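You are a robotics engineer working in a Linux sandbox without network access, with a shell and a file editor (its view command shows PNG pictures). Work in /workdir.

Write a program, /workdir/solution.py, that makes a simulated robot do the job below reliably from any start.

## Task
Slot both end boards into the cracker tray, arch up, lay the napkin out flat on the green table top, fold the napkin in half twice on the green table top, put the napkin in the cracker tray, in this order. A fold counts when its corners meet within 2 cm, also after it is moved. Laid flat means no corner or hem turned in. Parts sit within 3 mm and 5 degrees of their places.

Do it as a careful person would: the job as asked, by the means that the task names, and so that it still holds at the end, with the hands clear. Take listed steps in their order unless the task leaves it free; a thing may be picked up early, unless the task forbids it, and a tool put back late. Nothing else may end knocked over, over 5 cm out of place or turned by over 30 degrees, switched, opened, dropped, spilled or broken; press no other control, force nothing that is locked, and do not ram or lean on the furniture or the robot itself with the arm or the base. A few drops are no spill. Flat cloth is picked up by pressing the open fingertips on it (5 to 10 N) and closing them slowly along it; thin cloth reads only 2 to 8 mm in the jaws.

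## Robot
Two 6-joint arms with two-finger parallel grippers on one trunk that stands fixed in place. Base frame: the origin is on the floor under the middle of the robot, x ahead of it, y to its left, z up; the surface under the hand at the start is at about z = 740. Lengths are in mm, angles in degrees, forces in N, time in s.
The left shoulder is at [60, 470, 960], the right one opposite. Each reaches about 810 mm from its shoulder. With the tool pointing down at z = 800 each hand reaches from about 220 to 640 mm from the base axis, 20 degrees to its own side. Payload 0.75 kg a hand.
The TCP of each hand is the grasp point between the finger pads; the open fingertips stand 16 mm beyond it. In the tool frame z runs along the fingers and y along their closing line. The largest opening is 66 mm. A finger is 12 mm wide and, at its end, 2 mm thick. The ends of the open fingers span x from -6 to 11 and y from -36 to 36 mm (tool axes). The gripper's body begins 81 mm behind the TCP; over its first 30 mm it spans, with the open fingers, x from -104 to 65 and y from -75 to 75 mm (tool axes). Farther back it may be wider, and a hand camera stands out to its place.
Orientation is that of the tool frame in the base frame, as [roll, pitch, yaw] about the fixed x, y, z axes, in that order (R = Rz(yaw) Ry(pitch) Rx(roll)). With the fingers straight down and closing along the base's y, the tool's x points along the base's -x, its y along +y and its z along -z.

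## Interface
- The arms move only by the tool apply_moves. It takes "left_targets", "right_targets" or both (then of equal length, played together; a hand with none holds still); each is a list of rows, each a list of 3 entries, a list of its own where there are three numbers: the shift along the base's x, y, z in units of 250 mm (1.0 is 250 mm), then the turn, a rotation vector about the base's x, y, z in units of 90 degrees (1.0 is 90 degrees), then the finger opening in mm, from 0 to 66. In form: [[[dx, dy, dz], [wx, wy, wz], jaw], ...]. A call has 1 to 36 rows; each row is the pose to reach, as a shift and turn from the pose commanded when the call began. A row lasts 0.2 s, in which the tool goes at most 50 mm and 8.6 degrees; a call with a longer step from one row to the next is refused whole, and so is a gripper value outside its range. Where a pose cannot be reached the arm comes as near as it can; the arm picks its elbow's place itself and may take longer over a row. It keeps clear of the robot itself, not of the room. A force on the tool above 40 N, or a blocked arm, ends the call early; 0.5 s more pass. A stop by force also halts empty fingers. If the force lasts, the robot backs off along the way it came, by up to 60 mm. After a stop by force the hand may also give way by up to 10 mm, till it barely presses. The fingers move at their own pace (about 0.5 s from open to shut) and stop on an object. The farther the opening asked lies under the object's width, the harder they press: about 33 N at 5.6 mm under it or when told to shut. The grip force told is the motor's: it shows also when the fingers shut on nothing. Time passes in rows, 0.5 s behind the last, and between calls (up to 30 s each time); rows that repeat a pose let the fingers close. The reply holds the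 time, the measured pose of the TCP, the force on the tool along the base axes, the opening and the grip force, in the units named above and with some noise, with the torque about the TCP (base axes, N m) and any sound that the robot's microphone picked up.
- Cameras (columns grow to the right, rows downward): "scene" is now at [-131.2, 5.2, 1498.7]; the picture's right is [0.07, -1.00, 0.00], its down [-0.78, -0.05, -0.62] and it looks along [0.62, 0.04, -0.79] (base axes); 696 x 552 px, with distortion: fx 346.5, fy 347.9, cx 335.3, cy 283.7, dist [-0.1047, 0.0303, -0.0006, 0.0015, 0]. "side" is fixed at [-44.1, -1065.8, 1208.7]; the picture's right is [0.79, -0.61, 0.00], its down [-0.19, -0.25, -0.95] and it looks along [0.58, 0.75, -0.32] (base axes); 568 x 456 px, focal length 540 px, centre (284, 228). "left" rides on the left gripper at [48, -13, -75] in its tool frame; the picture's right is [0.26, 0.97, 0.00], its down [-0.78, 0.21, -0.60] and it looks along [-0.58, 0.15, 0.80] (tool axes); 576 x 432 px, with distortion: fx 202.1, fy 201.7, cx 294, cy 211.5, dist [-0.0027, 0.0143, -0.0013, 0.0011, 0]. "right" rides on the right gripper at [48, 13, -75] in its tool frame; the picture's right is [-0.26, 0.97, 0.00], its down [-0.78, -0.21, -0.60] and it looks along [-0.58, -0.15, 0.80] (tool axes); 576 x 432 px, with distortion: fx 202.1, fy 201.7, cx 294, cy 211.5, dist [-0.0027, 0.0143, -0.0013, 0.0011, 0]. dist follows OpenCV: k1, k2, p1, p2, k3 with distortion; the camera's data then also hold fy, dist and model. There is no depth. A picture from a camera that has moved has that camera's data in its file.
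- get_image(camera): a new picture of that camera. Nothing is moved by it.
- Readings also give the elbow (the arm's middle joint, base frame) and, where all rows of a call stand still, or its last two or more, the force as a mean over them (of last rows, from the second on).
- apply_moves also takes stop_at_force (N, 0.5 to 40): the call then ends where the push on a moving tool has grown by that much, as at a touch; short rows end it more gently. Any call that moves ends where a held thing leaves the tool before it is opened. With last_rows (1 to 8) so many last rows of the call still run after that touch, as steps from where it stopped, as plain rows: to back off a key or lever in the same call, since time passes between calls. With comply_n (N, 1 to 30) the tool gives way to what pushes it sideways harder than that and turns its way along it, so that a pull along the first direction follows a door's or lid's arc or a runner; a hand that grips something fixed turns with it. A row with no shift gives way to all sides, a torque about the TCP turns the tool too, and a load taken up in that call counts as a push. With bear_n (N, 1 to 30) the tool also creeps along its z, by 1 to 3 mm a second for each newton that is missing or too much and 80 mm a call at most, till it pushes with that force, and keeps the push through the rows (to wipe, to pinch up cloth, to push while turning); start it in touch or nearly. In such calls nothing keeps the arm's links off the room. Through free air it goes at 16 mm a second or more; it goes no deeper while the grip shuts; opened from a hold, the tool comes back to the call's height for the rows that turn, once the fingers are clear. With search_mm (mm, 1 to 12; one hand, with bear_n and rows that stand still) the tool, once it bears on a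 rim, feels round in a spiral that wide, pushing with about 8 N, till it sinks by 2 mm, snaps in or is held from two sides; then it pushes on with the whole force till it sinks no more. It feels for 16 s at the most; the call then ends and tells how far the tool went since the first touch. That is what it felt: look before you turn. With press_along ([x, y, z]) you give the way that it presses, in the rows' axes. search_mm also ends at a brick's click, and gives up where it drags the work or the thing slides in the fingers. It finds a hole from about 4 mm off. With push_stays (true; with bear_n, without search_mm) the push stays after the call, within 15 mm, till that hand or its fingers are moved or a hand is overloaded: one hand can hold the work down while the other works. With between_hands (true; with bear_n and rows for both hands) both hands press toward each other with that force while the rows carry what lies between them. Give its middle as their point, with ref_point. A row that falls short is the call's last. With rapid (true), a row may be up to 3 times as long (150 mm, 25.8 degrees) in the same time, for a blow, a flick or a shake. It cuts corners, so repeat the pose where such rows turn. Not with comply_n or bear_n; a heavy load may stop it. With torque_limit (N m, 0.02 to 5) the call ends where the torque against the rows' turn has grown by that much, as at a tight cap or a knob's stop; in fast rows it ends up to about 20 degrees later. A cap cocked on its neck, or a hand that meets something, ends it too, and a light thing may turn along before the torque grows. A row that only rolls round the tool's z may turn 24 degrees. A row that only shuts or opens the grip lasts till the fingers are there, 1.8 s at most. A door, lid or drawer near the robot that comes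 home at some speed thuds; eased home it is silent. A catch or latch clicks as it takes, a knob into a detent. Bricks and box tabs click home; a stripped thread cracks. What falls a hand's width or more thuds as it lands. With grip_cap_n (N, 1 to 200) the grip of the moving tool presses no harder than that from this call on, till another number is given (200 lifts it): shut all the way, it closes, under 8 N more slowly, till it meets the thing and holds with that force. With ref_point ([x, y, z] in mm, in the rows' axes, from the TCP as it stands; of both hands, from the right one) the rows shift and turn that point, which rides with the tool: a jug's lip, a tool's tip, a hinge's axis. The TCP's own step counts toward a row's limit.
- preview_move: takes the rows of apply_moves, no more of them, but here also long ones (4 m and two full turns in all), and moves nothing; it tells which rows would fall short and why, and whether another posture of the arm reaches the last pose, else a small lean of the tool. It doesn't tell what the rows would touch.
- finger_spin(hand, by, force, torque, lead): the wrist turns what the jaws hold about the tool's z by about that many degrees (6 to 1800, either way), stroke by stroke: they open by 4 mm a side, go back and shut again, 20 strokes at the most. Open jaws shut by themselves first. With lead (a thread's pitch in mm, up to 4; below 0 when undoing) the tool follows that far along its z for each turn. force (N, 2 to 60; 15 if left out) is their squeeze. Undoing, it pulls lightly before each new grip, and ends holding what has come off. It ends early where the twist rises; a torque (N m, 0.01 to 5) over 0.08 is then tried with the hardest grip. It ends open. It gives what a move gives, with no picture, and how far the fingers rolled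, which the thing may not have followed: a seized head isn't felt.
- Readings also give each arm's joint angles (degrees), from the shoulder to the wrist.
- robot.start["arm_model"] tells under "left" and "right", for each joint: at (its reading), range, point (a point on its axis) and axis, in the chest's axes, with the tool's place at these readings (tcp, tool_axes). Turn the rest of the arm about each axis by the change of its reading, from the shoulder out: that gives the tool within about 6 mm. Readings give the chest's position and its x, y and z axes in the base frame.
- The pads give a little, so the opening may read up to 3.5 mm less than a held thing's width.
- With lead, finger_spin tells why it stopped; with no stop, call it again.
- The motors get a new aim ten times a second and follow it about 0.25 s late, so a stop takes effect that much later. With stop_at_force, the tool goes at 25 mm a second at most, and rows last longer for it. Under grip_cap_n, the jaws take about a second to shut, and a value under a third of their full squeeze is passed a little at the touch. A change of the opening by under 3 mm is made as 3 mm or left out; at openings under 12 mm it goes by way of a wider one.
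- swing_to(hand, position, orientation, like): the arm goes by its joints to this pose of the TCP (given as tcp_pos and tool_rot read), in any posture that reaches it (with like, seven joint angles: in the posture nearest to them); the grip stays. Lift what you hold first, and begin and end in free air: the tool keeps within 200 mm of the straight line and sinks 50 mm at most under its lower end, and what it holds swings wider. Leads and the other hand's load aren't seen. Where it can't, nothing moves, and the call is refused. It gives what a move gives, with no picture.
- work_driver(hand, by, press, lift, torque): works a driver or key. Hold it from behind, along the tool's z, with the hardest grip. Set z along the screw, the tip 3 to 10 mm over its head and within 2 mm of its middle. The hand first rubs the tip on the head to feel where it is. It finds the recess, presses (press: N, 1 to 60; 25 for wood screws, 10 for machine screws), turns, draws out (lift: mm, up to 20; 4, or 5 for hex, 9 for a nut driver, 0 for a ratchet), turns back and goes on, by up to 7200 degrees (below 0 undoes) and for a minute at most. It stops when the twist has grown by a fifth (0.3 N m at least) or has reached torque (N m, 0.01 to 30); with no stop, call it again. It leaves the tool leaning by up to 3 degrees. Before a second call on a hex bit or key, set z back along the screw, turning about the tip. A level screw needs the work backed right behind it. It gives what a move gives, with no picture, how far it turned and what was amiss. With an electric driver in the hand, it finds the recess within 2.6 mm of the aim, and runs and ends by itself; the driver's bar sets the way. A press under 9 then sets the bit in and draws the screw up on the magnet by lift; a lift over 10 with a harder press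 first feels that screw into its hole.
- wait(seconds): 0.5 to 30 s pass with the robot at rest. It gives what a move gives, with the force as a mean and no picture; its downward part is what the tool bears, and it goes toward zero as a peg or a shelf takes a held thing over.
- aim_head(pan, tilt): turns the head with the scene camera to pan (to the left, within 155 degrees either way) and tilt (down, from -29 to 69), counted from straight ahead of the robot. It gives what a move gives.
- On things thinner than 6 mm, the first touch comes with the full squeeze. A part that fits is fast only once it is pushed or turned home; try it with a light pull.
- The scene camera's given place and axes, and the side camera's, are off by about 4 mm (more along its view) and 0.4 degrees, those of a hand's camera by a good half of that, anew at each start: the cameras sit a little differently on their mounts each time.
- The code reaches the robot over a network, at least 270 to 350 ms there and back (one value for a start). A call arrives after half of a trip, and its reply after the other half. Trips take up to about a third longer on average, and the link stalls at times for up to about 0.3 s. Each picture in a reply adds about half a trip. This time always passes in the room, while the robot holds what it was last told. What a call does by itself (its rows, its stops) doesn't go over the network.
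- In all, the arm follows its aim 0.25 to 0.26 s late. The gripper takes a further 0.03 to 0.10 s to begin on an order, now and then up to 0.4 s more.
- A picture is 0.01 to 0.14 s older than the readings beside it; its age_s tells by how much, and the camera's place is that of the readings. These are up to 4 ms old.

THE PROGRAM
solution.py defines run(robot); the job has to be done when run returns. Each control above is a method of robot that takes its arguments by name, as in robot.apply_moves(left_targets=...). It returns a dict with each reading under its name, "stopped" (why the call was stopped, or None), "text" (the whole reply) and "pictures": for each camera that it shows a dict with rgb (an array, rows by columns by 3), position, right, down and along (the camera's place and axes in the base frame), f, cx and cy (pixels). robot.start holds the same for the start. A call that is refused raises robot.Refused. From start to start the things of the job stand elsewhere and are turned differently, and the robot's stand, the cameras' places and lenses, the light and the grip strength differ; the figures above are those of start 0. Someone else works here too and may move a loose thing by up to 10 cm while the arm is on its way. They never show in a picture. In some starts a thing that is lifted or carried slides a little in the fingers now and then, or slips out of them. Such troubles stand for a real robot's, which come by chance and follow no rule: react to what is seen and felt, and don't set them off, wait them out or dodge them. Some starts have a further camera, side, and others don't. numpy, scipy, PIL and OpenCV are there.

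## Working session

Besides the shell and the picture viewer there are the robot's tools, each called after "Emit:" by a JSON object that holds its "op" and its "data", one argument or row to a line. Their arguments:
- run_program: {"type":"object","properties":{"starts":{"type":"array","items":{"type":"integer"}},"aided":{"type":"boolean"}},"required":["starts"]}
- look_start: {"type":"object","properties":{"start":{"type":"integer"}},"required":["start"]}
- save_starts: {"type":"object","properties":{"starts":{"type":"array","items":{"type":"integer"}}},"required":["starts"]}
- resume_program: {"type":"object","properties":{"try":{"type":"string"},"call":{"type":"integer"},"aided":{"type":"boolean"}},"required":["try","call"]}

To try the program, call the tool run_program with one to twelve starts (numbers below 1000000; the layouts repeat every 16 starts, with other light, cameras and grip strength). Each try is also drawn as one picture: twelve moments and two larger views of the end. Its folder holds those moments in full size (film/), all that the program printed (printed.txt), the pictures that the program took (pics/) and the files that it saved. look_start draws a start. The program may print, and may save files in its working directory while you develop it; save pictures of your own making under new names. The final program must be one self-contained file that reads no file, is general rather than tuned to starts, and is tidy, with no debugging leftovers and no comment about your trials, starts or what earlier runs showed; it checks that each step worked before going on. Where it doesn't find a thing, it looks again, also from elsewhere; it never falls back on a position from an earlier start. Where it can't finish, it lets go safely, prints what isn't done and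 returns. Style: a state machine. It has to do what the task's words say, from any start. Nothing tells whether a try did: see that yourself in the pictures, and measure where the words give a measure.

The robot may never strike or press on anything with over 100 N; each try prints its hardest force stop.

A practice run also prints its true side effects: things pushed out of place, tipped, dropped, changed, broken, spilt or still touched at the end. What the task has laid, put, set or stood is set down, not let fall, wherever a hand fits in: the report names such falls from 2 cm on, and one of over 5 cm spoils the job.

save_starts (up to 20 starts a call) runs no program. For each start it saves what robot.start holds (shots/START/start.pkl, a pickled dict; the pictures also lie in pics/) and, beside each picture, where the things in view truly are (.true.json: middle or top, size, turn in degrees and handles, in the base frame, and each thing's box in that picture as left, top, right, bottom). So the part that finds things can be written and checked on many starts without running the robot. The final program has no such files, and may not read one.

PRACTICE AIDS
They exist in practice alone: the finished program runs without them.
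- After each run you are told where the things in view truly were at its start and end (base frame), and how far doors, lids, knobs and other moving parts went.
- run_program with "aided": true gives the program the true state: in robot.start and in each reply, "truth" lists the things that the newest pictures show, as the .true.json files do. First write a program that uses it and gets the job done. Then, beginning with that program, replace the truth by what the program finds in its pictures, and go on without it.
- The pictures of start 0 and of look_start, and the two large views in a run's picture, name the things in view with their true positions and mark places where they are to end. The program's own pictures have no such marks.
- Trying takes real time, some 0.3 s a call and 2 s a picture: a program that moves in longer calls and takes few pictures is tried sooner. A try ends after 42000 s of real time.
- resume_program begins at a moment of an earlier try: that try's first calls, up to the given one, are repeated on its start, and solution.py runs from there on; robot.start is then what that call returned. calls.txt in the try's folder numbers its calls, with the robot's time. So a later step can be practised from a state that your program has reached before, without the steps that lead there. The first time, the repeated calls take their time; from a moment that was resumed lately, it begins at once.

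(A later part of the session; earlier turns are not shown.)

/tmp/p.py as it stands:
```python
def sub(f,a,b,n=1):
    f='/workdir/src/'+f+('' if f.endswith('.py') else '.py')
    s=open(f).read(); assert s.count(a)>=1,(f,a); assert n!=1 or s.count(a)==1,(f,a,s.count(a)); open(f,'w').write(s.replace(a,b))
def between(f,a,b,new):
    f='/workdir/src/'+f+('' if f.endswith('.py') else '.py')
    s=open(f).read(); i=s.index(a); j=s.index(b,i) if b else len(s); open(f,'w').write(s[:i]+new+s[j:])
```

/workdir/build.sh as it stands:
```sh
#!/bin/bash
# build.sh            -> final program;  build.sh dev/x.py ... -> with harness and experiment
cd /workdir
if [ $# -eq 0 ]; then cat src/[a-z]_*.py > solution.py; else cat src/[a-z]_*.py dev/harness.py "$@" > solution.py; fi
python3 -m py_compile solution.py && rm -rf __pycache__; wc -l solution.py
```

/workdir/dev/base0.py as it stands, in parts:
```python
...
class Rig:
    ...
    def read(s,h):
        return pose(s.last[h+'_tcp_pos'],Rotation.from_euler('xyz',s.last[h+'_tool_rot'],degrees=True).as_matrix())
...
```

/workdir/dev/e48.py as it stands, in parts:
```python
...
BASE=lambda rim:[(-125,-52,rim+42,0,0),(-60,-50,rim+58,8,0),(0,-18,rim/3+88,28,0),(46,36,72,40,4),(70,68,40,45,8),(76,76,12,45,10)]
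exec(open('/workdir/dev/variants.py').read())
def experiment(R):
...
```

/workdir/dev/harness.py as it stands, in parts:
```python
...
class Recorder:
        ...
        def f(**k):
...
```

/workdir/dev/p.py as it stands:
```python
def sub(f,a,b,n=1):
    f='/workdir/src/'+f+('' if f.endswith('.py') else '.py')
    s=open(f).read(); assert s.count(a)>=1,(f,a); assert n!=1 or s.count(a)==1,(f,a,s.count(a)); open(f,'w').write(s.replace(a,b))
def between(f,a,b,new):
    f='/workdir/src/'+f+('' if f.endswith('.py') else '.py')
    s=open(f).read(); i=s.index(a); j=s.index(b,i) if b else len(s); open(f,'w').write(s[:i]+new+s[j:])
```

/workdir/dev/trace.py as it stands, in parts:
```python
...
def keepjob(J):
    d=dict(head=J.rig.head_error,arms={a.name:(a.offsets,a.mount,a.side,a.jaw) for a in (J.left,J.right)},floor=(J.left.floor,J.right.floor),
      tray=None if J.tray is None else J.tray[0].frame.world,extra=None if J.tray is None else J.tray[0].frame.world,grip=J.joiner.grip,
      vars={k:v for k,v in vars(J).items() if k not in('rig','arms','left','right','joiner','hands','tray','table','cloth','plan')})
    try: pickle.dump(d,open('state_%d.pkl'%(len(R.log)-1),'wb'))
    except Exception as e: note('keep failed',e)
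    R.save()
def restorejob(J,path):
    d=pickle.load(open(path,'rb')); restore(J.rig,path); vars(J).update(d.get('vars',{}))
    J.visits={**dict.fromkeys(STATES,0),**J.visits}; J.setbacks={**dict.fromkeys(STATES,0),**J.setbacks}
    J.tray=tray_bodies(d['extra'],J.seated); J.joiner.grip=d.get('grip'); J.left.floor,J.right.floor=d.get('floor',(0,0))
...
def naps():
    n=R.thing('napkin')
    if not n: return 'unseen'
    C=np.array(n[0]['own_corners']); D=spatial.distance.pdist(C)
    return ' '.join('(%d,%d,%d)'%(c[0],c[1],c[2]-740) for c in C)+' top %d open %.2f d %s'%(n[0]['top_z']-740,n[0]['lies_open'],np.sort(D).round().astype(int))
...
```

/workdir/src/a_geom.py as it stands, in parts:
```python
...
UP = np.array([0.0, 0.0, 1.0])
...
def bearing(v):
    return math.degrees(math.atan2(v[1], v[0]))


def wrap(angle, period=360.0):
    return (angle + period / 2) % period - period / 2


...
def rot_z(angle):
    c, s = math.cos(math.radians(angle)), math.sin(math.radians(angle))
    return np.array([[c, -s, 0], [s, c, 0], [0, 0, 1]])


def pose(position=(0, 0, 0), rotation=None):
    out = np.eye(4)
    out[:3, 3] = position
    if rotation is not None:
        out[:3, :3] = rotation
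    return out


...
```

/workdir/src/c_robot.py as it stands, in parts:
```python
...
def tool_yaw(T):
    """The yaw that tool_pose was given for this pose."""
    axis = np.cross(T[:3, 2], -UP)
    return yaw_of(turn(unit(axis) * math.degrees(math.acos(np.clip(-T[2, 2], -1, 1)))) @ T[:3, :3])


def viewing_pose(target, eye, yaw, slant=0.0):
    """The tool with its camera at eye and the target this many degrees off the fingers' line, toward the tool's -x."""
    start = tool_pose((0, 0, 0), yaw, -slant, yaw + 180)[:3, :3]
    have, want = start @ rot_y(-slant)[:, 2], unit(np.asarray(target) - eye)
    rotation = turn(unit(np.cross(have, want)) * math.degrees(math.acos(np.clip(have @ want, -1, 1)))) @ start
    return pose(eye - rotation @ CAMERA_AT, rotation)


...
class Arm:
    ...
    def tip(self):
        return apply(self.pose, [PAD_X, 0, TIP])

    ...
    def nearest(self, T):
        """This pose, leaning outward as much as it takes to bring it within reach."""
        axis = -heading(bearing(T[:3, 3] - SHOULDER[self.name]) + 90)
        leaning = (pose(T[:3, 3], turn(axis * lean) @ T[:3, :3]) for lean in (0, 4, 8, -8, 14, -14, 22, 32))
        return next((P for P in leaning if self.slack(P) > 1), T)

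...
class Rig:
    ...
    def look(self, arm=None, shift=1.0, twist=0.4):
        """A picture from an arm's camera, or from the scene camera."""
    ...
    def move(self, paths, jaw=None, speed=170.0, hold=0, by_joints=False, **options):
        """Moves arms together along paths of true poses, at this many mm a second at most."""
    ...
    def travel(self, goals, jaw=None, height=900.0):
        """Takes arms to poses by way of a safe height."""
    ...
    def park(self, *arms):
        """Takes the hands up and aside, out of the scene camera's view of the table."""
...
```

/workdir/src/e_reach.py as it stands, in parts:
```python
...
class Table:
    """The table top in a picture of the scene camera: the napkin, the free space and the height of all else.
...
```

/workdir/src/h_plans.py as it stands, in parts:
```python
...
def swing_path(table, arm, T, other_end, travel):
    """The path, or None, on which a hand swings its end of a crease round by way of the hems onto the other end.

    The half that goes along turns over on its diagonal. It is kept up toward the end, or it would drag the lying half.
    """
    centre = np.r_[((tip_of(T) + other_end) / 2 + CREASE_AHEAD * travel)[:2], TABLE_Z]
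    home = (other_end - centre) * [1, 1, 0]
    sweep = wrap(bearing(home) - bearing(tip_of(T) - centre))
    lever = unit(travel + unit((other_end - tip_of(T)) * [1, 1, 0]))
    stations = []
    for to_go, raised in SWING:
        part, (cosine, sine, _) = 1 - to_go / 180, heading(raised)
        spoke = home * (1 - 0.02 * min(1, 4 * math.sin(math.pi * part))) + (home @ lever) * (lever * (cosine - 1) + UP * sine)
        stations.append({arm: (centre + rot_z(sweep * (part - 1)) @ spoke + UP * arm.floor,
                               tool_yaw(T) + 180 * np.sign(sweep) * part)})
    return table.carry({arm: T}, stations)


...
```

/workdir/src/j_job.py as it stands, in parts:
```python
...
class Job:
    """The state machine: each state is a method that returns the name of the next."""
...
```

```bash
cd /workdir; awk '/===== fold/{f=1} /===== check_fold/{if(f)exit} f' runs/067_start66/dev.txt | cut -c1-230; sed -n 134,152p runs/067_start66/calls.txt; cat dev/harness.py; sed -n '/^def viewing_pose/,/^def /p' src/*.py; sed -n '/    def move/,/    def travel/p' src/c_robot.py
```

```text
[133 t304 r1828] ===== fold
[133 t304 r1829] lay end [300. 110.] line 90 travel [-1.  0.] run 225
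[133 t304 r1829] take l [425. 159.] yaw -90 lean 10 r [ 426. -152.] yaw -90 lean 0
[137 t315 r1881]   bear 12.0 l tip [429.3 154.8 741.6] tilt -0.6 gap 46.4 r tip [ 427.5 -151.2  743. ] tilt -0.5 gap 46.4 0 342 342 343 479 488]
[138 t322 r1988]   bear 12.0 l tip [432.8 154.  741.8] tilt -0.1 gap 2.1 r tip [ 431.5 -147.9  742.7] tilt -0.3 gap 2.3 1 304 343 347 451 466]
[138 t322 r1988] pinch l tip [433. 154. 742.] F [-2.  1. 14.] gap 2.1 fl 0.3 r tip [ 431. -148.  743.] F [-3. -1. 12.] gap 2.3 fl 2.2 (290,182,1) (281,-161,1) (584,-180,4) (591,167,1) top 18 open 0.89 d [301 304 343 347 451 466]
[139 t323 r2002] follow l tip [437. 152. 763.] F [-0.  1. -4.] gap 2.1 fl 0.3 r tip [ 434. -145.  762.] F [ 1.  1. -3.] gap 2.3 fl 2.2 (294,182,1) (285,-162,1) (583,-181,2) (590,167,1) top 38 open 0.88 d [296 299 344 348 449 464]
[140 t327 r2048] follow l tip [525. 267. 906.] F [-8.  3. -1.] gap 2.1 fl 0.3 r tip [522. -47. 910.] F [-8. -8. -2.] gap 2.3 fl 2.2 (527,280,12) (520,-60,15) (521,-68,14) (531,277,11) top 185 open 0.09 d [  5   8 337 340 345 348]
[141 t331 r2098] follow l tip [300. 263. 745.] F [2. 0. 2.] gap 2.1 fl 0.3 r tip [301. -44. 748.] F [ 4.  5. -2.] gap 2.3 fl 2.2 (459,283,1) (456,-62,1) (461,-68,3) (462,279,2) top 23 open 0.50 d [  5   8 341 345 347 351]
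[143 t334 r2150] released (458,283,1) (456,-62,1) (462,-67,2) (461,280,2) top 23 open 0.51 d [  4   8 342 345 347 350]
[145 t348 r2349] follow l tip [333. -22. 805.] F [ 3. -5. -2.] gap 2.1 fl 0.3 (475,-44,3) (454,-66,1) (458,-73,3) (429,37,4) top 82 open 0.27 d [  8  30  34  93 106 114]
[146 t349 r2369] follow l tip [302. -44. 748.] F [ 0. -2.  2.] gap 2.1 fl 0.3 (453,-73,2) (445,-72,1) (445,-81,2) (404,14,3) top 27 open 0.25 d [  8   9  11  95 100 103]
[148 t352 r2400] released (449,-76,2) (442,-73,1) (443,-82,2) (402,13,3) top 34 open 0.25 d [  8   8   9  95 101 103]
134 311.6 s apply_moves
135 312.8 s apply_moves
136 313.9 s apply_moves
137 315.2 s apply_moves
138 321.6 s apply_moves
139 322.8 s apply_moves
140 327.1 s apply_moves
141 330.7 s apply_moves
142 332.5 s apply_moves
143 334.1 s apply_moves
144 339.5 s apply_moves
145 347.6 s apply_moves
146 349.4 s apply_moves
147 350.8 s apply_moves
148 352.4 s apply_moves
149 357.9 s apply_moves
150 358.1 s get_image
151 366.2 s apply_moves
152 367.4 s apply_moves


# ================= dev harness (not part of the final program)
import pickle, time, traceback, os, sys
np.set_printoptions(precision=1, suppress=True, linewidth=200)
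def _strip(r):
    r = dict(r)
    if r.get("pictures"): r["pictures"] = {k: {a: b for a, b in p.items() if a != "rgb"} for k, p in r["pictures"].items()}
    return r
class Recorder:
    def __init__(s, robot):
        s._r, s.start, s.Refused = robot, robot.start, robot.Refused
        s.log = [("start", {}, _strip(robot.start), 0)]; s.truth = robot.start.get("truth"); s.t0 = time.time(); s.time = robot.start.get("time", 0)
        s.out = open("dev.txt", "w")
    def __getattr__(s, name):
        def f(**k):
            t = time.time()
            try: r = getattr(s._r, name)(**k)
            except s.Refused as e:
                s.log.append((name, k, {"refused": str(e)}, time.time() - t)); s.note("REFUSED", name, str(e)[:300]); raise
            s.log.append((name, k, _strip(r), time.time() - t))
            if r.get("truth"): s.truth = r["truth"]
            s.time = r.get("time", s.time)
            if r.get("stopped"): s.note("  stopped:", str(r["stopped"])[:200])
            for l in r.get("text", "").split("\n"):
                if "reach" in l or "sound" in l or "heard" in l: s.note("  text:", l[:200])
            return r
        return f
    def thing(s, name): return [t for t in s.truth or [] if t["name"] == name and "centre" in t]
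    def note(s, *a):
        print("[%d t%.0f r%.0f]" % (len(s.log) - 1, s.time, time.time() - s.t0), *a, file=s.out); s.out.flush()
    def save(s): pickle.dump(s.log, open("log.pkl", "wb"))
R = None
def note(*a): R.note(*a)
def keep(rig, extra=None):
    pickle.dump(dict(head=rig.head_error, extra=extra, arms={a.name: (a.offsets, a.mount, a.side, a.jaw) for a in (rig.left, rig.right)}), open("state_%d.pkl" % (len(R.log) - 1), "wb"))
    R.note("kept state")
def restore(rig, path):
    d = pickle.load(open(path, "rb")); rig.head_error = d["head"]; rig.head_doubt=(1.0,0.12)
    for a in (rig.left, rig.right): a.offsets, a.mount, a.side, a.jaw = d["arms"][a.name]
    return d["extra"]
def run(robot):
    global R
    R = Recorder(robot)
    try: experiment(R)
    except Exception:
        R.note(traceback.format_exc()); print(traceback.format_exc()[-150:])
    finally:
        R.save(); print("calls", len(R.log) - 1, "sim %.0f real %.0f" % (R.time, time.time() - R.t0))
def viewing_pose(target, eye, yaw, slant=0.0):
    """The tool with its camera at eye and the target this many degrees off the fingers' line, toward the tool's -x."""
    start = tool_pose((0, 0, 0), yaw, -slant, yaw + 180)[:3, :3]
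    have, want = start @ rot_y(-slant)[:, 2], unit(np.asarray(target) - eye)
    rotation = turn(unit(np.cross(have, want)) * math.degrees(math.acos(np.clip(have @ want, -1, 1)))) @ start
    return pose(eye - rotation @ CAMERA_AT, rotation)


def camera_pose(picture):
    def move(self, paths, jaw=None, speed=170.0, hold=0, by_joints=False, **options):
        """Moves arms together along paths of true poses, at this many mm a second at most."""
        paths = {arm: [arm.pose] + (path if isinstance(path, list) else [path]) for arm, path in paths.items()}
        tracks = {arm: [] for arm in paths}
        for leg in range(1, len(next(iter(paths.values())))):
            curves = {arm: self.curve(arm, *path[leg - 1:leg + 1], by_joints) for arm, path in paths.items()}
            count = max(self.row_count(arm, curve, speed) for arm, curve in curves.items())
            for arm, curve in curves.items():
                opening = arm.jaw if jaw is None else jaw.get(arm, arm.jaw) if isinstance(jaw, dict) else jaw
                tracks[arm] += [(curve((k + 1) / count), opening) for k in range(count)]
        return self.play({arm: rows + rows[-1:] * hold for arm, rows in tracks.items()}, **options)

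    @staticmethod
    def curve(arm, A, B, by_joints):
        if by_joints:
            a, b = arm.joints(A), arm.joints(B)
            return lambda part: a + part * (b - a)
        return lambda part: arm.joints(blend(A, B, part))

    @staticmethod
    def row_count(arm, curve, speed):
        poses = [forward(arm.name, curve(part)) for part in np.linspace(0, 1, 7)]
        length, angle = 6 * np.max([apart(a, b) for a, b in zip(poses, poses[1:])], axis=0)
        return max(math.ceil(length / min(speed * 0.2, 36.0)), math.ceil(angle / 6.2), 1)

    def settle(self, goals, within=1.5, tries=2):
        """Corrects the arms until they stand this close to their goals."""
        for _ in range(tries):
            off = {arm: T for arm, T in goals.items() if np.dot(apart(arm.pose, T), [1.0, 1.5]) > within}
            if off:
                self.move(off, speed=80)

    def travel(self, goals, jaw=None, height=900.0):
```

```bash
cd /workdir; cat > dev/e50.py <<'E'
import glob
exec(open('/workdir/dev/variants.py').read())
def experiment(R):
    global SWING
    J=Job(R); restorejob(J,'/workdir/runs/067_start66/state_133.pkl'); L,Rt=J.arms; L.jaw=0.0; L.floor=0.3; Rt.floor=2.2; Rt.jaw=16.
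    k=len(glob.glob('/workdir/runs/0*_start66/calls.txt'))-FIRST; name,f=VARIANTS[min(max(k,0),len(VARIANTS)-1)]
    J.table=Table(J.rig.look(),J.tray_pose); T0=L.pose.copy(); other=np.array([301.,-44,748]); travel=np.array([-1.,0,0])
    def path(marks):
        global SWING
        SWING=marks; return swing_path(J.table,L,T0,other,travel)[L]
    def say(tag): print(name,tag,L.tip.round().astype(int),naps().replace('open','o'))
    def go(ps,tag='',speed=100,hold=0): J.rig.move({L:list(ps)},speed=speed,hold=hold); say(tag)
    def view(target,eye,slant=35):
        target,eye=np.array(target,float),np.array(eye,float)
        J.rig.travel({Rt:Rt.nearest(viewing_pose(target,eye,bearing(eye-target),slant))},jaw=66,height=820); J.rig.look(Rt)
    f(J,L,Rt,path,go,say,view); keepjob(J)
E
cat > dev/variants.py <<'E'
FIRST=1
BASE=SWING
def v0(J,L,Rt,path,go,say,view):
    P=path(BASE); view((470,190,760),(570,-190,950))
    go(P[:3],'135')
    for i in range(3,9):
        go(P[i:i+1],str(BASE[i][0])); J.rig.look(L); J.rig.look(Rt)
    go(P[9:12],'7'); J.rig.look(L); J.rig.look(Rt)
    go(P[12:],'landed')
    view((430,-50,742),(560,-160,890)); view((430,-50,742),(585,-110,890)); J.rig.look(L)
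    J.rig.park(Rt)
    go(P[13:1:-1],'back'); J.rig.look()
    go(P[3:12],'7'); go(P[12:],'landed')
VARIANTS=[('steps',v0)]
E
./build.sh dev/trace.py dev/e50.py
```

```text
2810 solution.py
```

Emit:
{"op": "resume_program", "data": {
  "try": "067_start66",
  "call": 144,
  "aided": true
}}

```text
start 66: the program ran to its end; ended at 397 s after 36 calls; force stops 0; side effects: party napkin is still touched; picture: runs/072_start66/film.png
truly, at the start (base frame, mm): cracker tray middle [420.0, -344.0, 761.0], turned 176.0 degrees; end board middle [635.0, -310.0, 775.0], turned -120.0 degrees; end board middle [673.0, -332.0, 775.0], turned -120.0 degrees; napkin middle [454.0, 333.0, 758.0], its own corners [[426.0, 385.0, 741.0], [341.0, 343.0, 741.0], [533.0, 252.0, 741.0], [528.0, 413.0, 743.0]], 29% lying open; green table top top [595.0, 40.0, 740.0], turned -90.0 degrees; cracker tray top [420.0, -344.0, 748.0], turned 176.0 degrees; pineapple pulp bundle middle [365.0, -740.0, 763.0], turned -90.0 degrees; small saucer middle [365.0, -740.0, 748.0], turned -90.0 degrees; juice glass middle [345.0, -855.0, 765.0], turned -90.0 degrees; wooden piston middle [400.0, -635.0, 763.0], turned -90.0 degrees; perforated sleeve middle [535.0, -665.0, 775.0], turned -90.0 degrees; juice pan middle [519.0, -815.0, 753.0], turned -90.0 degrees; press frame middle [472.0, -1040.0, 858.0], turned -90.0 degrees
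truly, at the end (base frame, mm): cracker tray middle [418.0, -344.0, 761.0], turned 177.0 degrees; end board middle [413.0, -459.0, 777.0], turned -3.0 degrees; end board middle [426.0, -228.0, 777.0], turned -3.0 degrees; napkin middle [369.0, 7.0, 747.0], its own corners [[455.0, -79.0, 744.0], [432.0, -80.0, 741.0], [430.0, -90.0, 742.0], [427.0, -31.0, 744.0]], 27% lying open; green table top top [595.0, 40.0, 740.0], turned -90.0 degrees; cracker tray top [418.0, -344.0, 748.0], turned 177.0 degrees; wooden piston middle [400.0, -635.0, 763.0], turned -90.0 degrees; pineapple pulp bundle middle [365.0, -740.0, 763.0], turned -90.0 degrees; small saucer middle [365.0, -740.0, 748.0], turned -90.0 degrees; perforated sleeve middle [535.0, -665.0, 775.0], turned -90.0 degrees; board rack middle [656.0, -322.0, 749.0], turned -120.0 degrees; leaflet middle [723.0, 115.0, 873.0], turned -78.0 degrees
steps 135 [392 212 759] (466,276,1) (456,-62,1) (461,-68,1) (479,215,4) top 37 o 0.45 d [  8  62 278 284 338 344]
steps 120 [416 183 765] (468,277,1) (456,-63,1) (460,-70,2) (495,164,1) top 43 o 0.43 d [  8 116 230 237 340 347]
steps 105 [428 149 768] (476,270,1) (455,-66,1) (459,-73,2) (499,123,1) top 45 o 0.41 d [  8 149 194 200 337 343]
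steps 90 [433 116 773] (497,245,11) (453,-69,1) (457,-77,2) (503,117,10) top 51 o 0.39 d [  9 128 193 200 317 325]
steps 75 [426  82 784] (519,193,1) (453,-69,1) (457,-77,2) (496,115,13) top 61 o 0.37 d [  9  82 189 196 270 277]
steps 60 [417  56 794] (529,145,1) (453,-69,1) (457,-77,2) (496,81,23) top 71 o 0.36 d [  9  75 158 164 227 233]
steps 45 [399  31 804] (530,85,1) (453,-70,1) (457,-77,2) (482,31,15) top 81 o 0.34 d [  8  74 106 112 173 178]
steps 7 [333 -22 803] (479,-36,5) (452,-71,1) (454,-80,2) (462,-30,10) top 80 o 0.28 d [ 9 19 43 44 51 51]
steps landed [303 -46 749] (457,-71,3) (444,-75,1) (444,-85,2) (432,-55,8) top 31 o 0.26 d [10 14 19 24 30 33]
steps back [394 212 765] (530,145,1) (442,-76,1) (442,-86,2) (503,101,1) top 42 o 0.42 d [ 10  52 187 197 238 247]
steps 7 [331 -21 804] (475,-41,1) (442,-76,1) (442,-86,2) (448,11,14) top 81 o 0.29 d [10 48 56 60 88 98]
steps landed [305 -48 755] (460,-75,3) (442,-76,1) (442,-86,2) (436,-28,7) top 34 o 0.26 d [10 18 21 49 53 59]
calls 36 sim 396 real 187
```

```bash
cd /workdir; ls runs/072_start66/pics/*.png | xargs -n1 basename | tr '\n' ' '; python3 -c "
import cv2,numpy as np,glob
f=sorted(glob.glob('runs/072_start66/pics/*_right.png')); ims=[cv2.resize(cv2.imread(x)[60:260,170:420],None,fx=1.6,fy=1.6,interpolation=cv2.INTER_CUBIC) for x in f[:8]]+[cv2.resize(cv2.imread(x)[20:300,120:470],(400,320)) for x in f[8:]]
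while len(ims)%4: ims.append(ims[0]*0)
cv2.imwrite('v/a.png',np.vstack([np.hstack(ims[i:i+4]) for i in range(0,len(ims),4)]))
f=sorted(glob.glob('runs/072_start66/pics/*_left.png')); ims=[cv2.resize(cv2.imread(x),(400,300)) for x in f]
while len(ims)%4: ims.append(ims[0]*0)
cv2.imwrite('v/b.png',np.vstack([np.hstack(ims[i:i+4]) for i in range(0,len(ims),4)]))"
```

```text
180_scene.png 182_right.png 185_left.png 186_right.png 188_left.png 189_right.png 191_left.png 192_right.png 194_left.png 195_right.png 198_left.png 199_right.png 201_left.png 202_right.png 204_left.png 205_right.png 208_right.png 210_right.png 211_left.png 215_scene.png 
```

View /workdir/v/a.png

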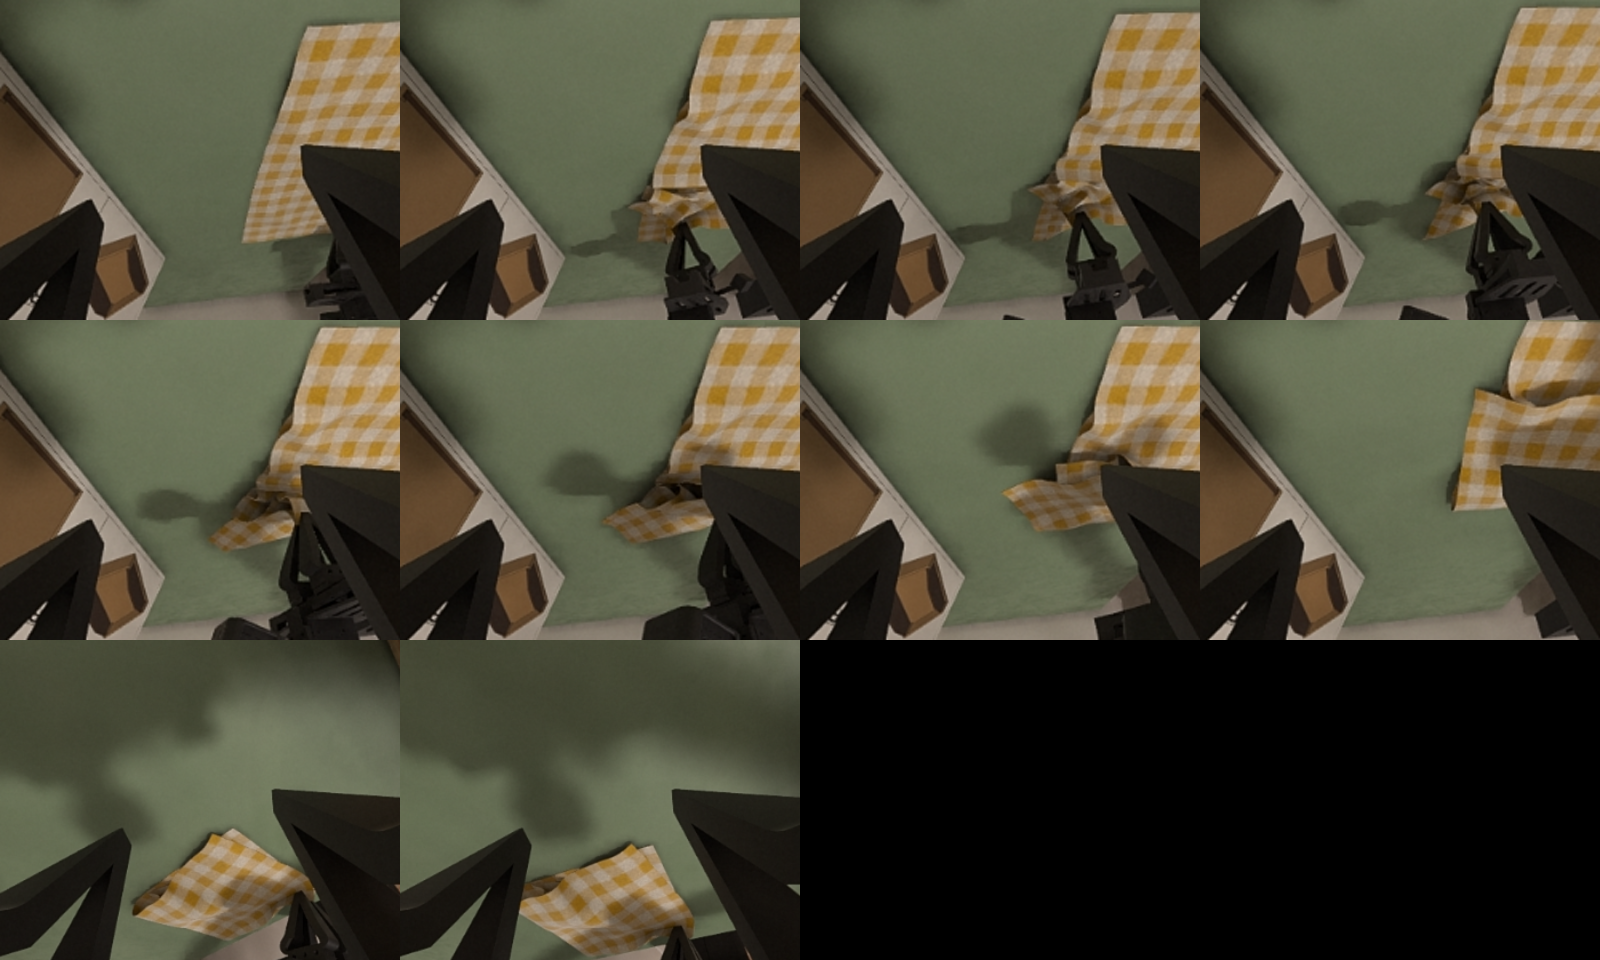

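```bash
cd /workdir; cat > dev/p73.py <<'E'
from p import *
sub('h_plans','''        stations.append({arm: (centre + rot_z(sweep * (part - 1)) @ spoke + UP * arm.floor,
                               tool_yaw(T) + 180 * np.sign(sweep) * part)})''','''        turned = 180 * np.sign(sweep) * part + wrap(bearing(spoke) - bearing(home))
        stations.append({arm: (centre + rot_z(sweep * (part - 1)) @ spoke + UP * arm.floor, tool_yaw(T) + turned)})''')
E
cd dev; python3 p73.py; cd ..
cat > dev/variants.py <<'E'
FIRST=2
END=((20,40),(7,40),(5,26),(2,13),(0,4))
def steps(marks,stops,pics=()):
    def v(J,L,Rt,path,go,say,view):
        P=path(marks); i=0
        if pics: view((470,190,760),(570,-190,950))
        for j in stops:
            go(P[i:j+1],str(marks[j])); i=j+1
            if j in pics: J.rig.look(Rt)
        go(P[i:-3],'7'); go(P[-3:],'landed')
    return v
H1=((90,160),(90,135),(90,110),(90,90),(90,70),(88,52),(75,42),(60,40),(45,40),(30,40))+END
H2=((90,160),(90,135),(90,110),(85,90),(70,80),(55,70),(40,60),(28,48))+END
H3=((90,160),(90,135),(90,110),(90,90),(90,65),(90,40),(88,22),(75,22),(60,28),(45,36),(30,40))+END
VARIANTS=[('H1',steps(H1,(3,5,7),(3,5,7))),('H2',steps(H2,(5,))),('H3',steps(H3,(6,8)))]
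E
./build.sh dev/trace.py dev/e50.py
```

```text
2810 solution.py
```

Emit:
{"op": "resume_program", "data": {
  "try": "067_start66",
  "call": 144,
  "aided": true
}}

```text
start 66: the program ran to its end; ended at 360 s after 11 calls; force stops 0; side effects: party napkin is still touched; picture: runs/073_start66/film.png
truly, at the start (base frame, mm): cracker tray middle [420.0, -344.0, 761.0], turned 176.0 degrees; end board middle [635.0, -310.0, 775.0], turned -120.0 degrees; end board middle [673.0, -332.0, 775.0], turned -120.0 degrees; napkin middle [454.0, 333.0, 758.0], its own corners [[426.0, 385.0, 741.0], [341.0, 343.0, 741.0], [533.0, 252.0, 741.0], [528.0, 413.0, 743.0]], 29% lying open; green table top top [595.0, 40.0, 740.0], turned -90.0 degrees; cracker tray top [420.0, -344.0, 748.0], turned 176.0 degrees; pineapple pulp bundle middle [365.0, -740.0, 763.0], turned -90.0 degrees; small saucer middle [365.0, -740.0, 748.0], turned -90.0 degrees; juice glass middle [345.0, -855.0, 765.0], turned -90.0 degrees; wooden piston middle [400.0, -635.0, 763.0], turned -90.0 degrees; perforated sleeve middle [535.0, -665.0, 775.0], turned -90.0 degrees; juice pan middle [519.0, -815.0, 753.0], turned -90.0 degrees; press frame middle [472.0, -1040.0, 858.0], turned -90.0 degrees
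truly, at the end (base frame, mm): cracker tray middle [418.0, -344.0, 761.0], turned 177.0 degrees; end board middle [413.0, -459.0, 777.0], turned -3.0 degrees; end board middle [426.0, -228.0, 777.0], turned -3.0 degrees; napkin middle [372.0, 12.0, 744.0], its own corners [[450.0, -79.0, 742.0], [446.0, -67.0, 741.0], [448.0, -74.0, 742.0], [425.0, -80.0, 742.0]], 26% lying open; green table top top [595.0, 40.0, 740.0], turned -90.0 degrees; cracker tray top [418.0, -344.0, 748.0], turned 177.0 degrees; board rack middle [656.0, -322.0, 749.0], turned -120.0 degrees; leaflet middle [723.0, 115.0, 873.0], turned -78.0 degrees
H1 (90, 90) [372 185 833] (445,281,16) (457,-61,1) (462,-67,2) (432,270,20) top 111 o 0.41 d [  8  17 332 339 343 349]
H1 (88, 52) [413 135 818] (485,236,4) (457,-61,1) (462,-67,2) (478,220,4) top 95 o 0.38 d [  8  17 282 287 298 304]
H1 (60, 40) [414  62 804] (522,140,1) (457,-61,1) (462,-67,2) (513,130,1) top 81 o 0.36 d [  8  13 199 203 211 216]
H1 7 [333 -22 804] (472,-46,2) (457,-61,1) (461,-67,5) (458,-47,3) top 80 o 0.27 d [ 8 14 14 20 21 24]
H1 landed [303 -45 750] (450,-80,2) (446,-67,1) (449,-74,2) (425,-80,2) top 29 o 0.25 d [ 6  8 14 25 25 25]
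calls 11 sim 360 real 69
```

Emit:
{"op": "resume_program", "data": {
  "try": "067_start66",
  "call": 144,
  "aided": true
}}

```text
start 66: the program ran to its end; ended at 351 s after 4 calls; force stops 0; side effects: party napkin is still touched; picture: runs/074_start66/film.png
truly, at the start (base frame, mm): cracker tray middle [420.0, -344.0, 761.0], turned 176.0 degrees; end board middle [635.0, -310.0, 775.0], turned -120.0 degrees; end board middle [673.0, -332.0, 775.0], turned -120.0 degrees; napkin middle [454.0, 333.0, 758.0], its own corners [[426.0, 385.0, 741.0], [341.0, 343.0, 741.0], [533.0, 252.0, 741.0], [528.0, 413.0, 743.0]], 29% lying open; green table top top [595.0, 40.0, 740.0], turned -90.0 degrees; cracker tray top [420.0, -344.0, 748.0], turned 176.0 degrees; pineapple pulp bundle middle [365.0, -740.0, 763.0], turned -90.0 degrees; small saucer middle [365.0, -740.0, 748.0], turned -90.0 degrees; juice glass middle [345.0, -855.0, 765.0], turned -90.0 degrees; wooden piston middle [400.0, -635.0, 763.0], turned -90.0 degrees; perforated sleeve middle [535.0, -665.0, 775.0], turned -90.0 degrees; juice pan middle [519.0, -815.0, 753.0], turned -90.0 degrees; press frame middle [472.0, -1040.0, 858.0], turned -90.0 degrees
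truly, at the end (base frame, mm): cracker tray middle [418.0, -344.0, 761.0], turned 177.0 degrees; end board middle [413.0, -459.0, 777.0], turned -3.0 degrees; end board middle [426.0, -228.0, 777.0], turned -3.0 degrees; napkin middle [372.0, 11.0, 744.0], its own corners [[452.0, -79.0, 743.0], [445.0, -68.0, 741.0], [448.0, -75.0, 742.0], [425.0, -77.0, 743.0]], 25% lying open; green table top top [595.0, 40.0, 740.0], turned -90.0 degrees; cracker tray top [418.0, -344.0, 748.0], turned 177.0 degrees; wooden piston middle [400.0, -635.0, 763.0], turned -90.0 degrees; pineapple pulp bundle middle [365.0, -740.0, 763.0], turned -90.0 degrees; small saucer middle [365.0, -740.0, 748.0], turned -90.0 degrees; perforated sleeve middle [535.0, -665.0, 775.0], turned -90.0 degrees; board rack middle [656.0, -322.0, 749.0], turned -120.0 degrees; leaflet middle [723.0, 115.0, 873.0], turned -78.0 degrees
H2 (55, 70) [401  92 827] (510,159,5) (457,-61,1) (462,-67,2) (490,129,1) top 105 o 0.36 d [  8  36 193 198 226 231]
H2 7 [333 -23 804] (473,-43,2) (457,-62,1) (461,-67,5) (456,-44,3) top 81 o 0.27 d [ 8 17 18 24 25 27]
H2 landed [303 -45 747] (452,-79,3) (445,-68,1) (448,-75,2) (426,-77,3) top 26 o 0.25 d [ 6  8 13 21 22 26]
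calls 4 sim 351 real 34
```

Emit:
{"op": "resume_program", "data": {
  "try": "067_start66",
  "call": 144,
  "aided": true
}}

```text
start 66: the program ran to its end; ended at 352 s after 5 calls; force stops 0; side effects: party napkin is still touched; picture: runs/075_start66/film.png
truly, at the start (base frame, mm): cracker tray middle [420.0, -344.0, 761.0], turned 176.0 degrees; end board middle [635.0, -310.0, 775.0], turned -120.0 degrees; end board middle [673.0, -332.0, 775.0], turned -120.0 degrees; napkin middle [454.0, 333.0, 758.0], its own corners [[426.0, 385.0, 741.0], [341.0, 343.0, 741.0], [533.0, 252.0, 741.0], [528.0, 413.0, 743.0]], 29% lying open; green table top top [595.0, 40.0, 740.0], turned -90.0 degrees; cracker tray top [420.0, -344.0, 748.0], turned 176.0 degrees; pineapple pulp bundle middle [365.0, -740.0, 763.0], turned -90.0 degrees; small saucer middle [365.0, -740.0, 748.0], turned -90.0 degrees; juice glass middle [345.0, -855.0, 765.0], turned -90.0 degrees; wooden piston middle [400.0, -635.0, 763.0], turned -90.0 degrees; perforated sleeve middle [535.0, -665.0, 775.0], turned -90.0 degrees; juice pan middle [519.0, -815.0, 753.0], turned -90.0 degrees; press frame middle [472.0, -1040.0, 858.0], turned -90.0 degrees
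truly, at the end (base frame, mm): cracker tray middle [418.0, -344.0, 761.0], turned 177.0 degrees; end board middle [413.0, -459.0, 777.0], turned -3.0 degrees; end board middle [426.0, -228.0, 777.0], turned -3.0 degrees; napkin middle [373.0, 14.0, 745.0], its own corners [[455.0, -76.0, 744.0], [447.0, -66.0, 741.0], [451.0, -73.0, 742.0], [430.0, -47.0, 742.0]], 26% lying open; green table top top [595.0, 40.0, 740.0], turned -90.0 degrees; cracker tray top [418.0, -344.0, 748.0], turned 177.0 degrees; wooden piston middle [400.0, -635.0, 763.0], turned -90.0 degrees; pineapple pulp bundle middle [365.0, -740.0, 763.0], turned -90.0 degrees; small saucer middle [365.0, -740.0, 748.0], turned -90.0 degrees; perforated sleeve middle [535.0, -665.0, 775.0], turned -90.0 degrees; board rack middle [656.0, -322.0, 749.0], turned -120.0 degrees; leaflet middle [723.0, 115.0, 873.0], turned -78.0 degrees
H3 (88, 22) [430 110 773] (485,245,1) (457,-61,1) (462,-67,2) (469,212,1) top 51 o 0.38 d [  8  37 273 279 307 313]
H3 (60, 28) [415  51 785] (527,142,2) (457,-61,1) (462,-67,2) (502,141,1) top 63 o 0.36 d [  8  25 207 212 215 219]
H3 7 [334 -23 804] (474,-43,3) (457,-62,1) (461,-67,5) (461,-19,3) top 81 o 0.27 d [ 8 26 27 27 43 48]
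H3 landed [304 -44 750] (456,-75,4) (448,-66,1) (451,-72,2) (431,-46,2) top 29 o 0.26 d [ 6  7 12 26 33 38]
calls 5 sim 352 real 36
```

```bash
cd /workdir; ls; ls dev | head -150; cat dev/variants.py; cat dev/e50.py; cat build.sh; wc -l src/*
```

```text
build.sh
dev
pics
runs
shots
solution.py
src
src_024
src_065
src_066
src_067
src_070
src_071
src_ctx12
src_ctx17
src_ctx18
src_ctx19a
src_ctx20a
start0
v
al.py
base0.py
cal5.pkl
close.pkl
common.py
dry.py
dry2.py
dryall.sh
dummy.py
e1.py
e10.py
e11.py
e12.py
e13.py
e14.py
e15.py
e16.py
e17.py
e18.py
e19.py
e2.py
e20.py
e21.py
e22.py
e23.py
e24.py
e25.py
e26.py
e27.py
e28.py
e29.py
e3.py
e30.py
e31.py
e32.py
e33.py
e34.py
e35.py
e36.py
e37.py
e38.py
e39.py
e4.py
e40.py
e41.py
e42.py
e43.py
e44.py
e45.py
e46.py
e47.py
e48.py
e49.py
e5.py
e50.py
e6.py
e7.py
e8.py
e9.py
f2.py
f3.py
f4.py
ff.py
fl.py
fold.py
fv.py
harness.py
hc.py
hg.py
lab.py
lg.py
m.py
m2.py
models0.py
mv.py
p.py
p70.py
p71.py
p72.py
p73.py
sc.py
sq.py
st.py
sv.py
t1.py
t10.py
t11.py
t12.py
t13.py
t14.py
t15.py
t16.py
t17.py
t18.py
t19.py
t2.py
t20.py
t21.py
t22.py
t23.py
t24.py
t25.py
t26.py
t27.py
t28.py
t29.py
t3.py
t30.py
t31.py
t32.py
t33.py
t34.py
t35.py
t36.py
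t37.py
t38.py
t39.py
t4.py
t40.py
t41.py
t42.py
t43.py
t44.py
t45.py
t46.py
t47.py
t48.py
t49.py
t5.py
t50.py
t51.py
t52.py
t53.py
t54.py
t55.py
t6.py
t60.py
t61.py
t62.py
t63.py
t64.py
t7.py
t70.py
t71.py
t72.py
t73.py
t74.py
t75.py
t76.py
t77.py
FIRST=2
END=((20,40),(7,40),(5,26),(2,13),(0,4))
def steps(marks,stops,pics=()):
    def v(J,L,Rt,path,go,say,view):
        P=path(marks); i=0
        if pics: view((470,190,760),(570,-190,950))
        for j in stops:
            go(P[i:j+1],str(marks[j])); i=j+1
            if j in pics: J.rig.look(Rt)
        go(P[i:-3],'7'); go(P[-3:],'landed')
    return v
H1=((90,160),(90,135),(90,110),(90,90),(90,70),(88,52),(75,42),(60,40),(45,40),(30,40))+END
H2=((90,160),(90,135),(90,110),(85,90),(70,80),(55,70),(40,60),(28,48))+END
H3=((90,160),(90,135),(90,110),(90,90),(90,65),(90,40),(88,22),(75,22),(60,28),(45,36),(30,40))+END
VARIANTS=[('H1',steps(H1,(3,5,7),(3,5,7))),('H2',steps(H2,(5,))),('H3',steps(H3,(6,8)))]
import glob
exec(open('/workdir/dev/variants.py').read())
def experiment(R):
    global SWING
    J=Job(R); restorejob(J,'/workdir/runs/067_start66/state_133.pkl'); L,Rt=J.arms; L.jaw=0.0; L.floor=0.3; Rt.floor=2.2; Rt.jaw=16.
    k=len(glob.glob('/workdir/runs/0*_start66/calls.txt'))-FIRST; name,f=VARIANTS[min(max(k,0),len(VARIANTS)-1)]
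    J.table=Table(J.rig.look(),J.tray_pose); T0=L.pose.copy(); other=np.array([301.,-44,748]); travel=np.array([-1.,0,0])
    def path(marks):
        global SWING
        SWING=marks; return swing_path(J.table,L,T0,other,travel)[L]
    def say(tag): print(name,tag,L.tip.round().astype(int),naps().replace('open','o'))
    def go(ps,tag='',speed=100,hold=0): J.rig.move({L:list(ps)},speed=speed,hold=hold); say(tag)
    def view(target,eye,slant=35):
        target,eye=np.array(target,float),np.array(eye,float)
        J.rig.travel({Rt:Rt.nearest(viewing_pose(target,eye,bearing(eye-target),slant))},jaw=66,height=820); J.rig.look(Rt)
    f(J,L,Rt,path,go,say,view); keepjob(J)
#!/bin/bash
# build.sh            -> final program;  build.sh dev/x.py ... -> with harness and experiment
cd /workdir
if [ $# -eq 0 ]; then cat src/[a-z]_*.py > solution.py; else cat src/[a-z]_*.py dev/harness.py "$@" > solution.py; fi
python3 -m py_compile solution.py && rm -rf __pycache__; wc -l solution.py
   123 src/a_geom.py
   289 src/b_fit.py
   273 src/c_robot.py
   218 src/d_survey.py
   224 src/e_reach.py
   223 src/f_boards.py
   200 src/g_cloth.py
   441 src/h_plans.py
   229 src/i_hands.py
   443 src/j_job.py
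  2663 total
```

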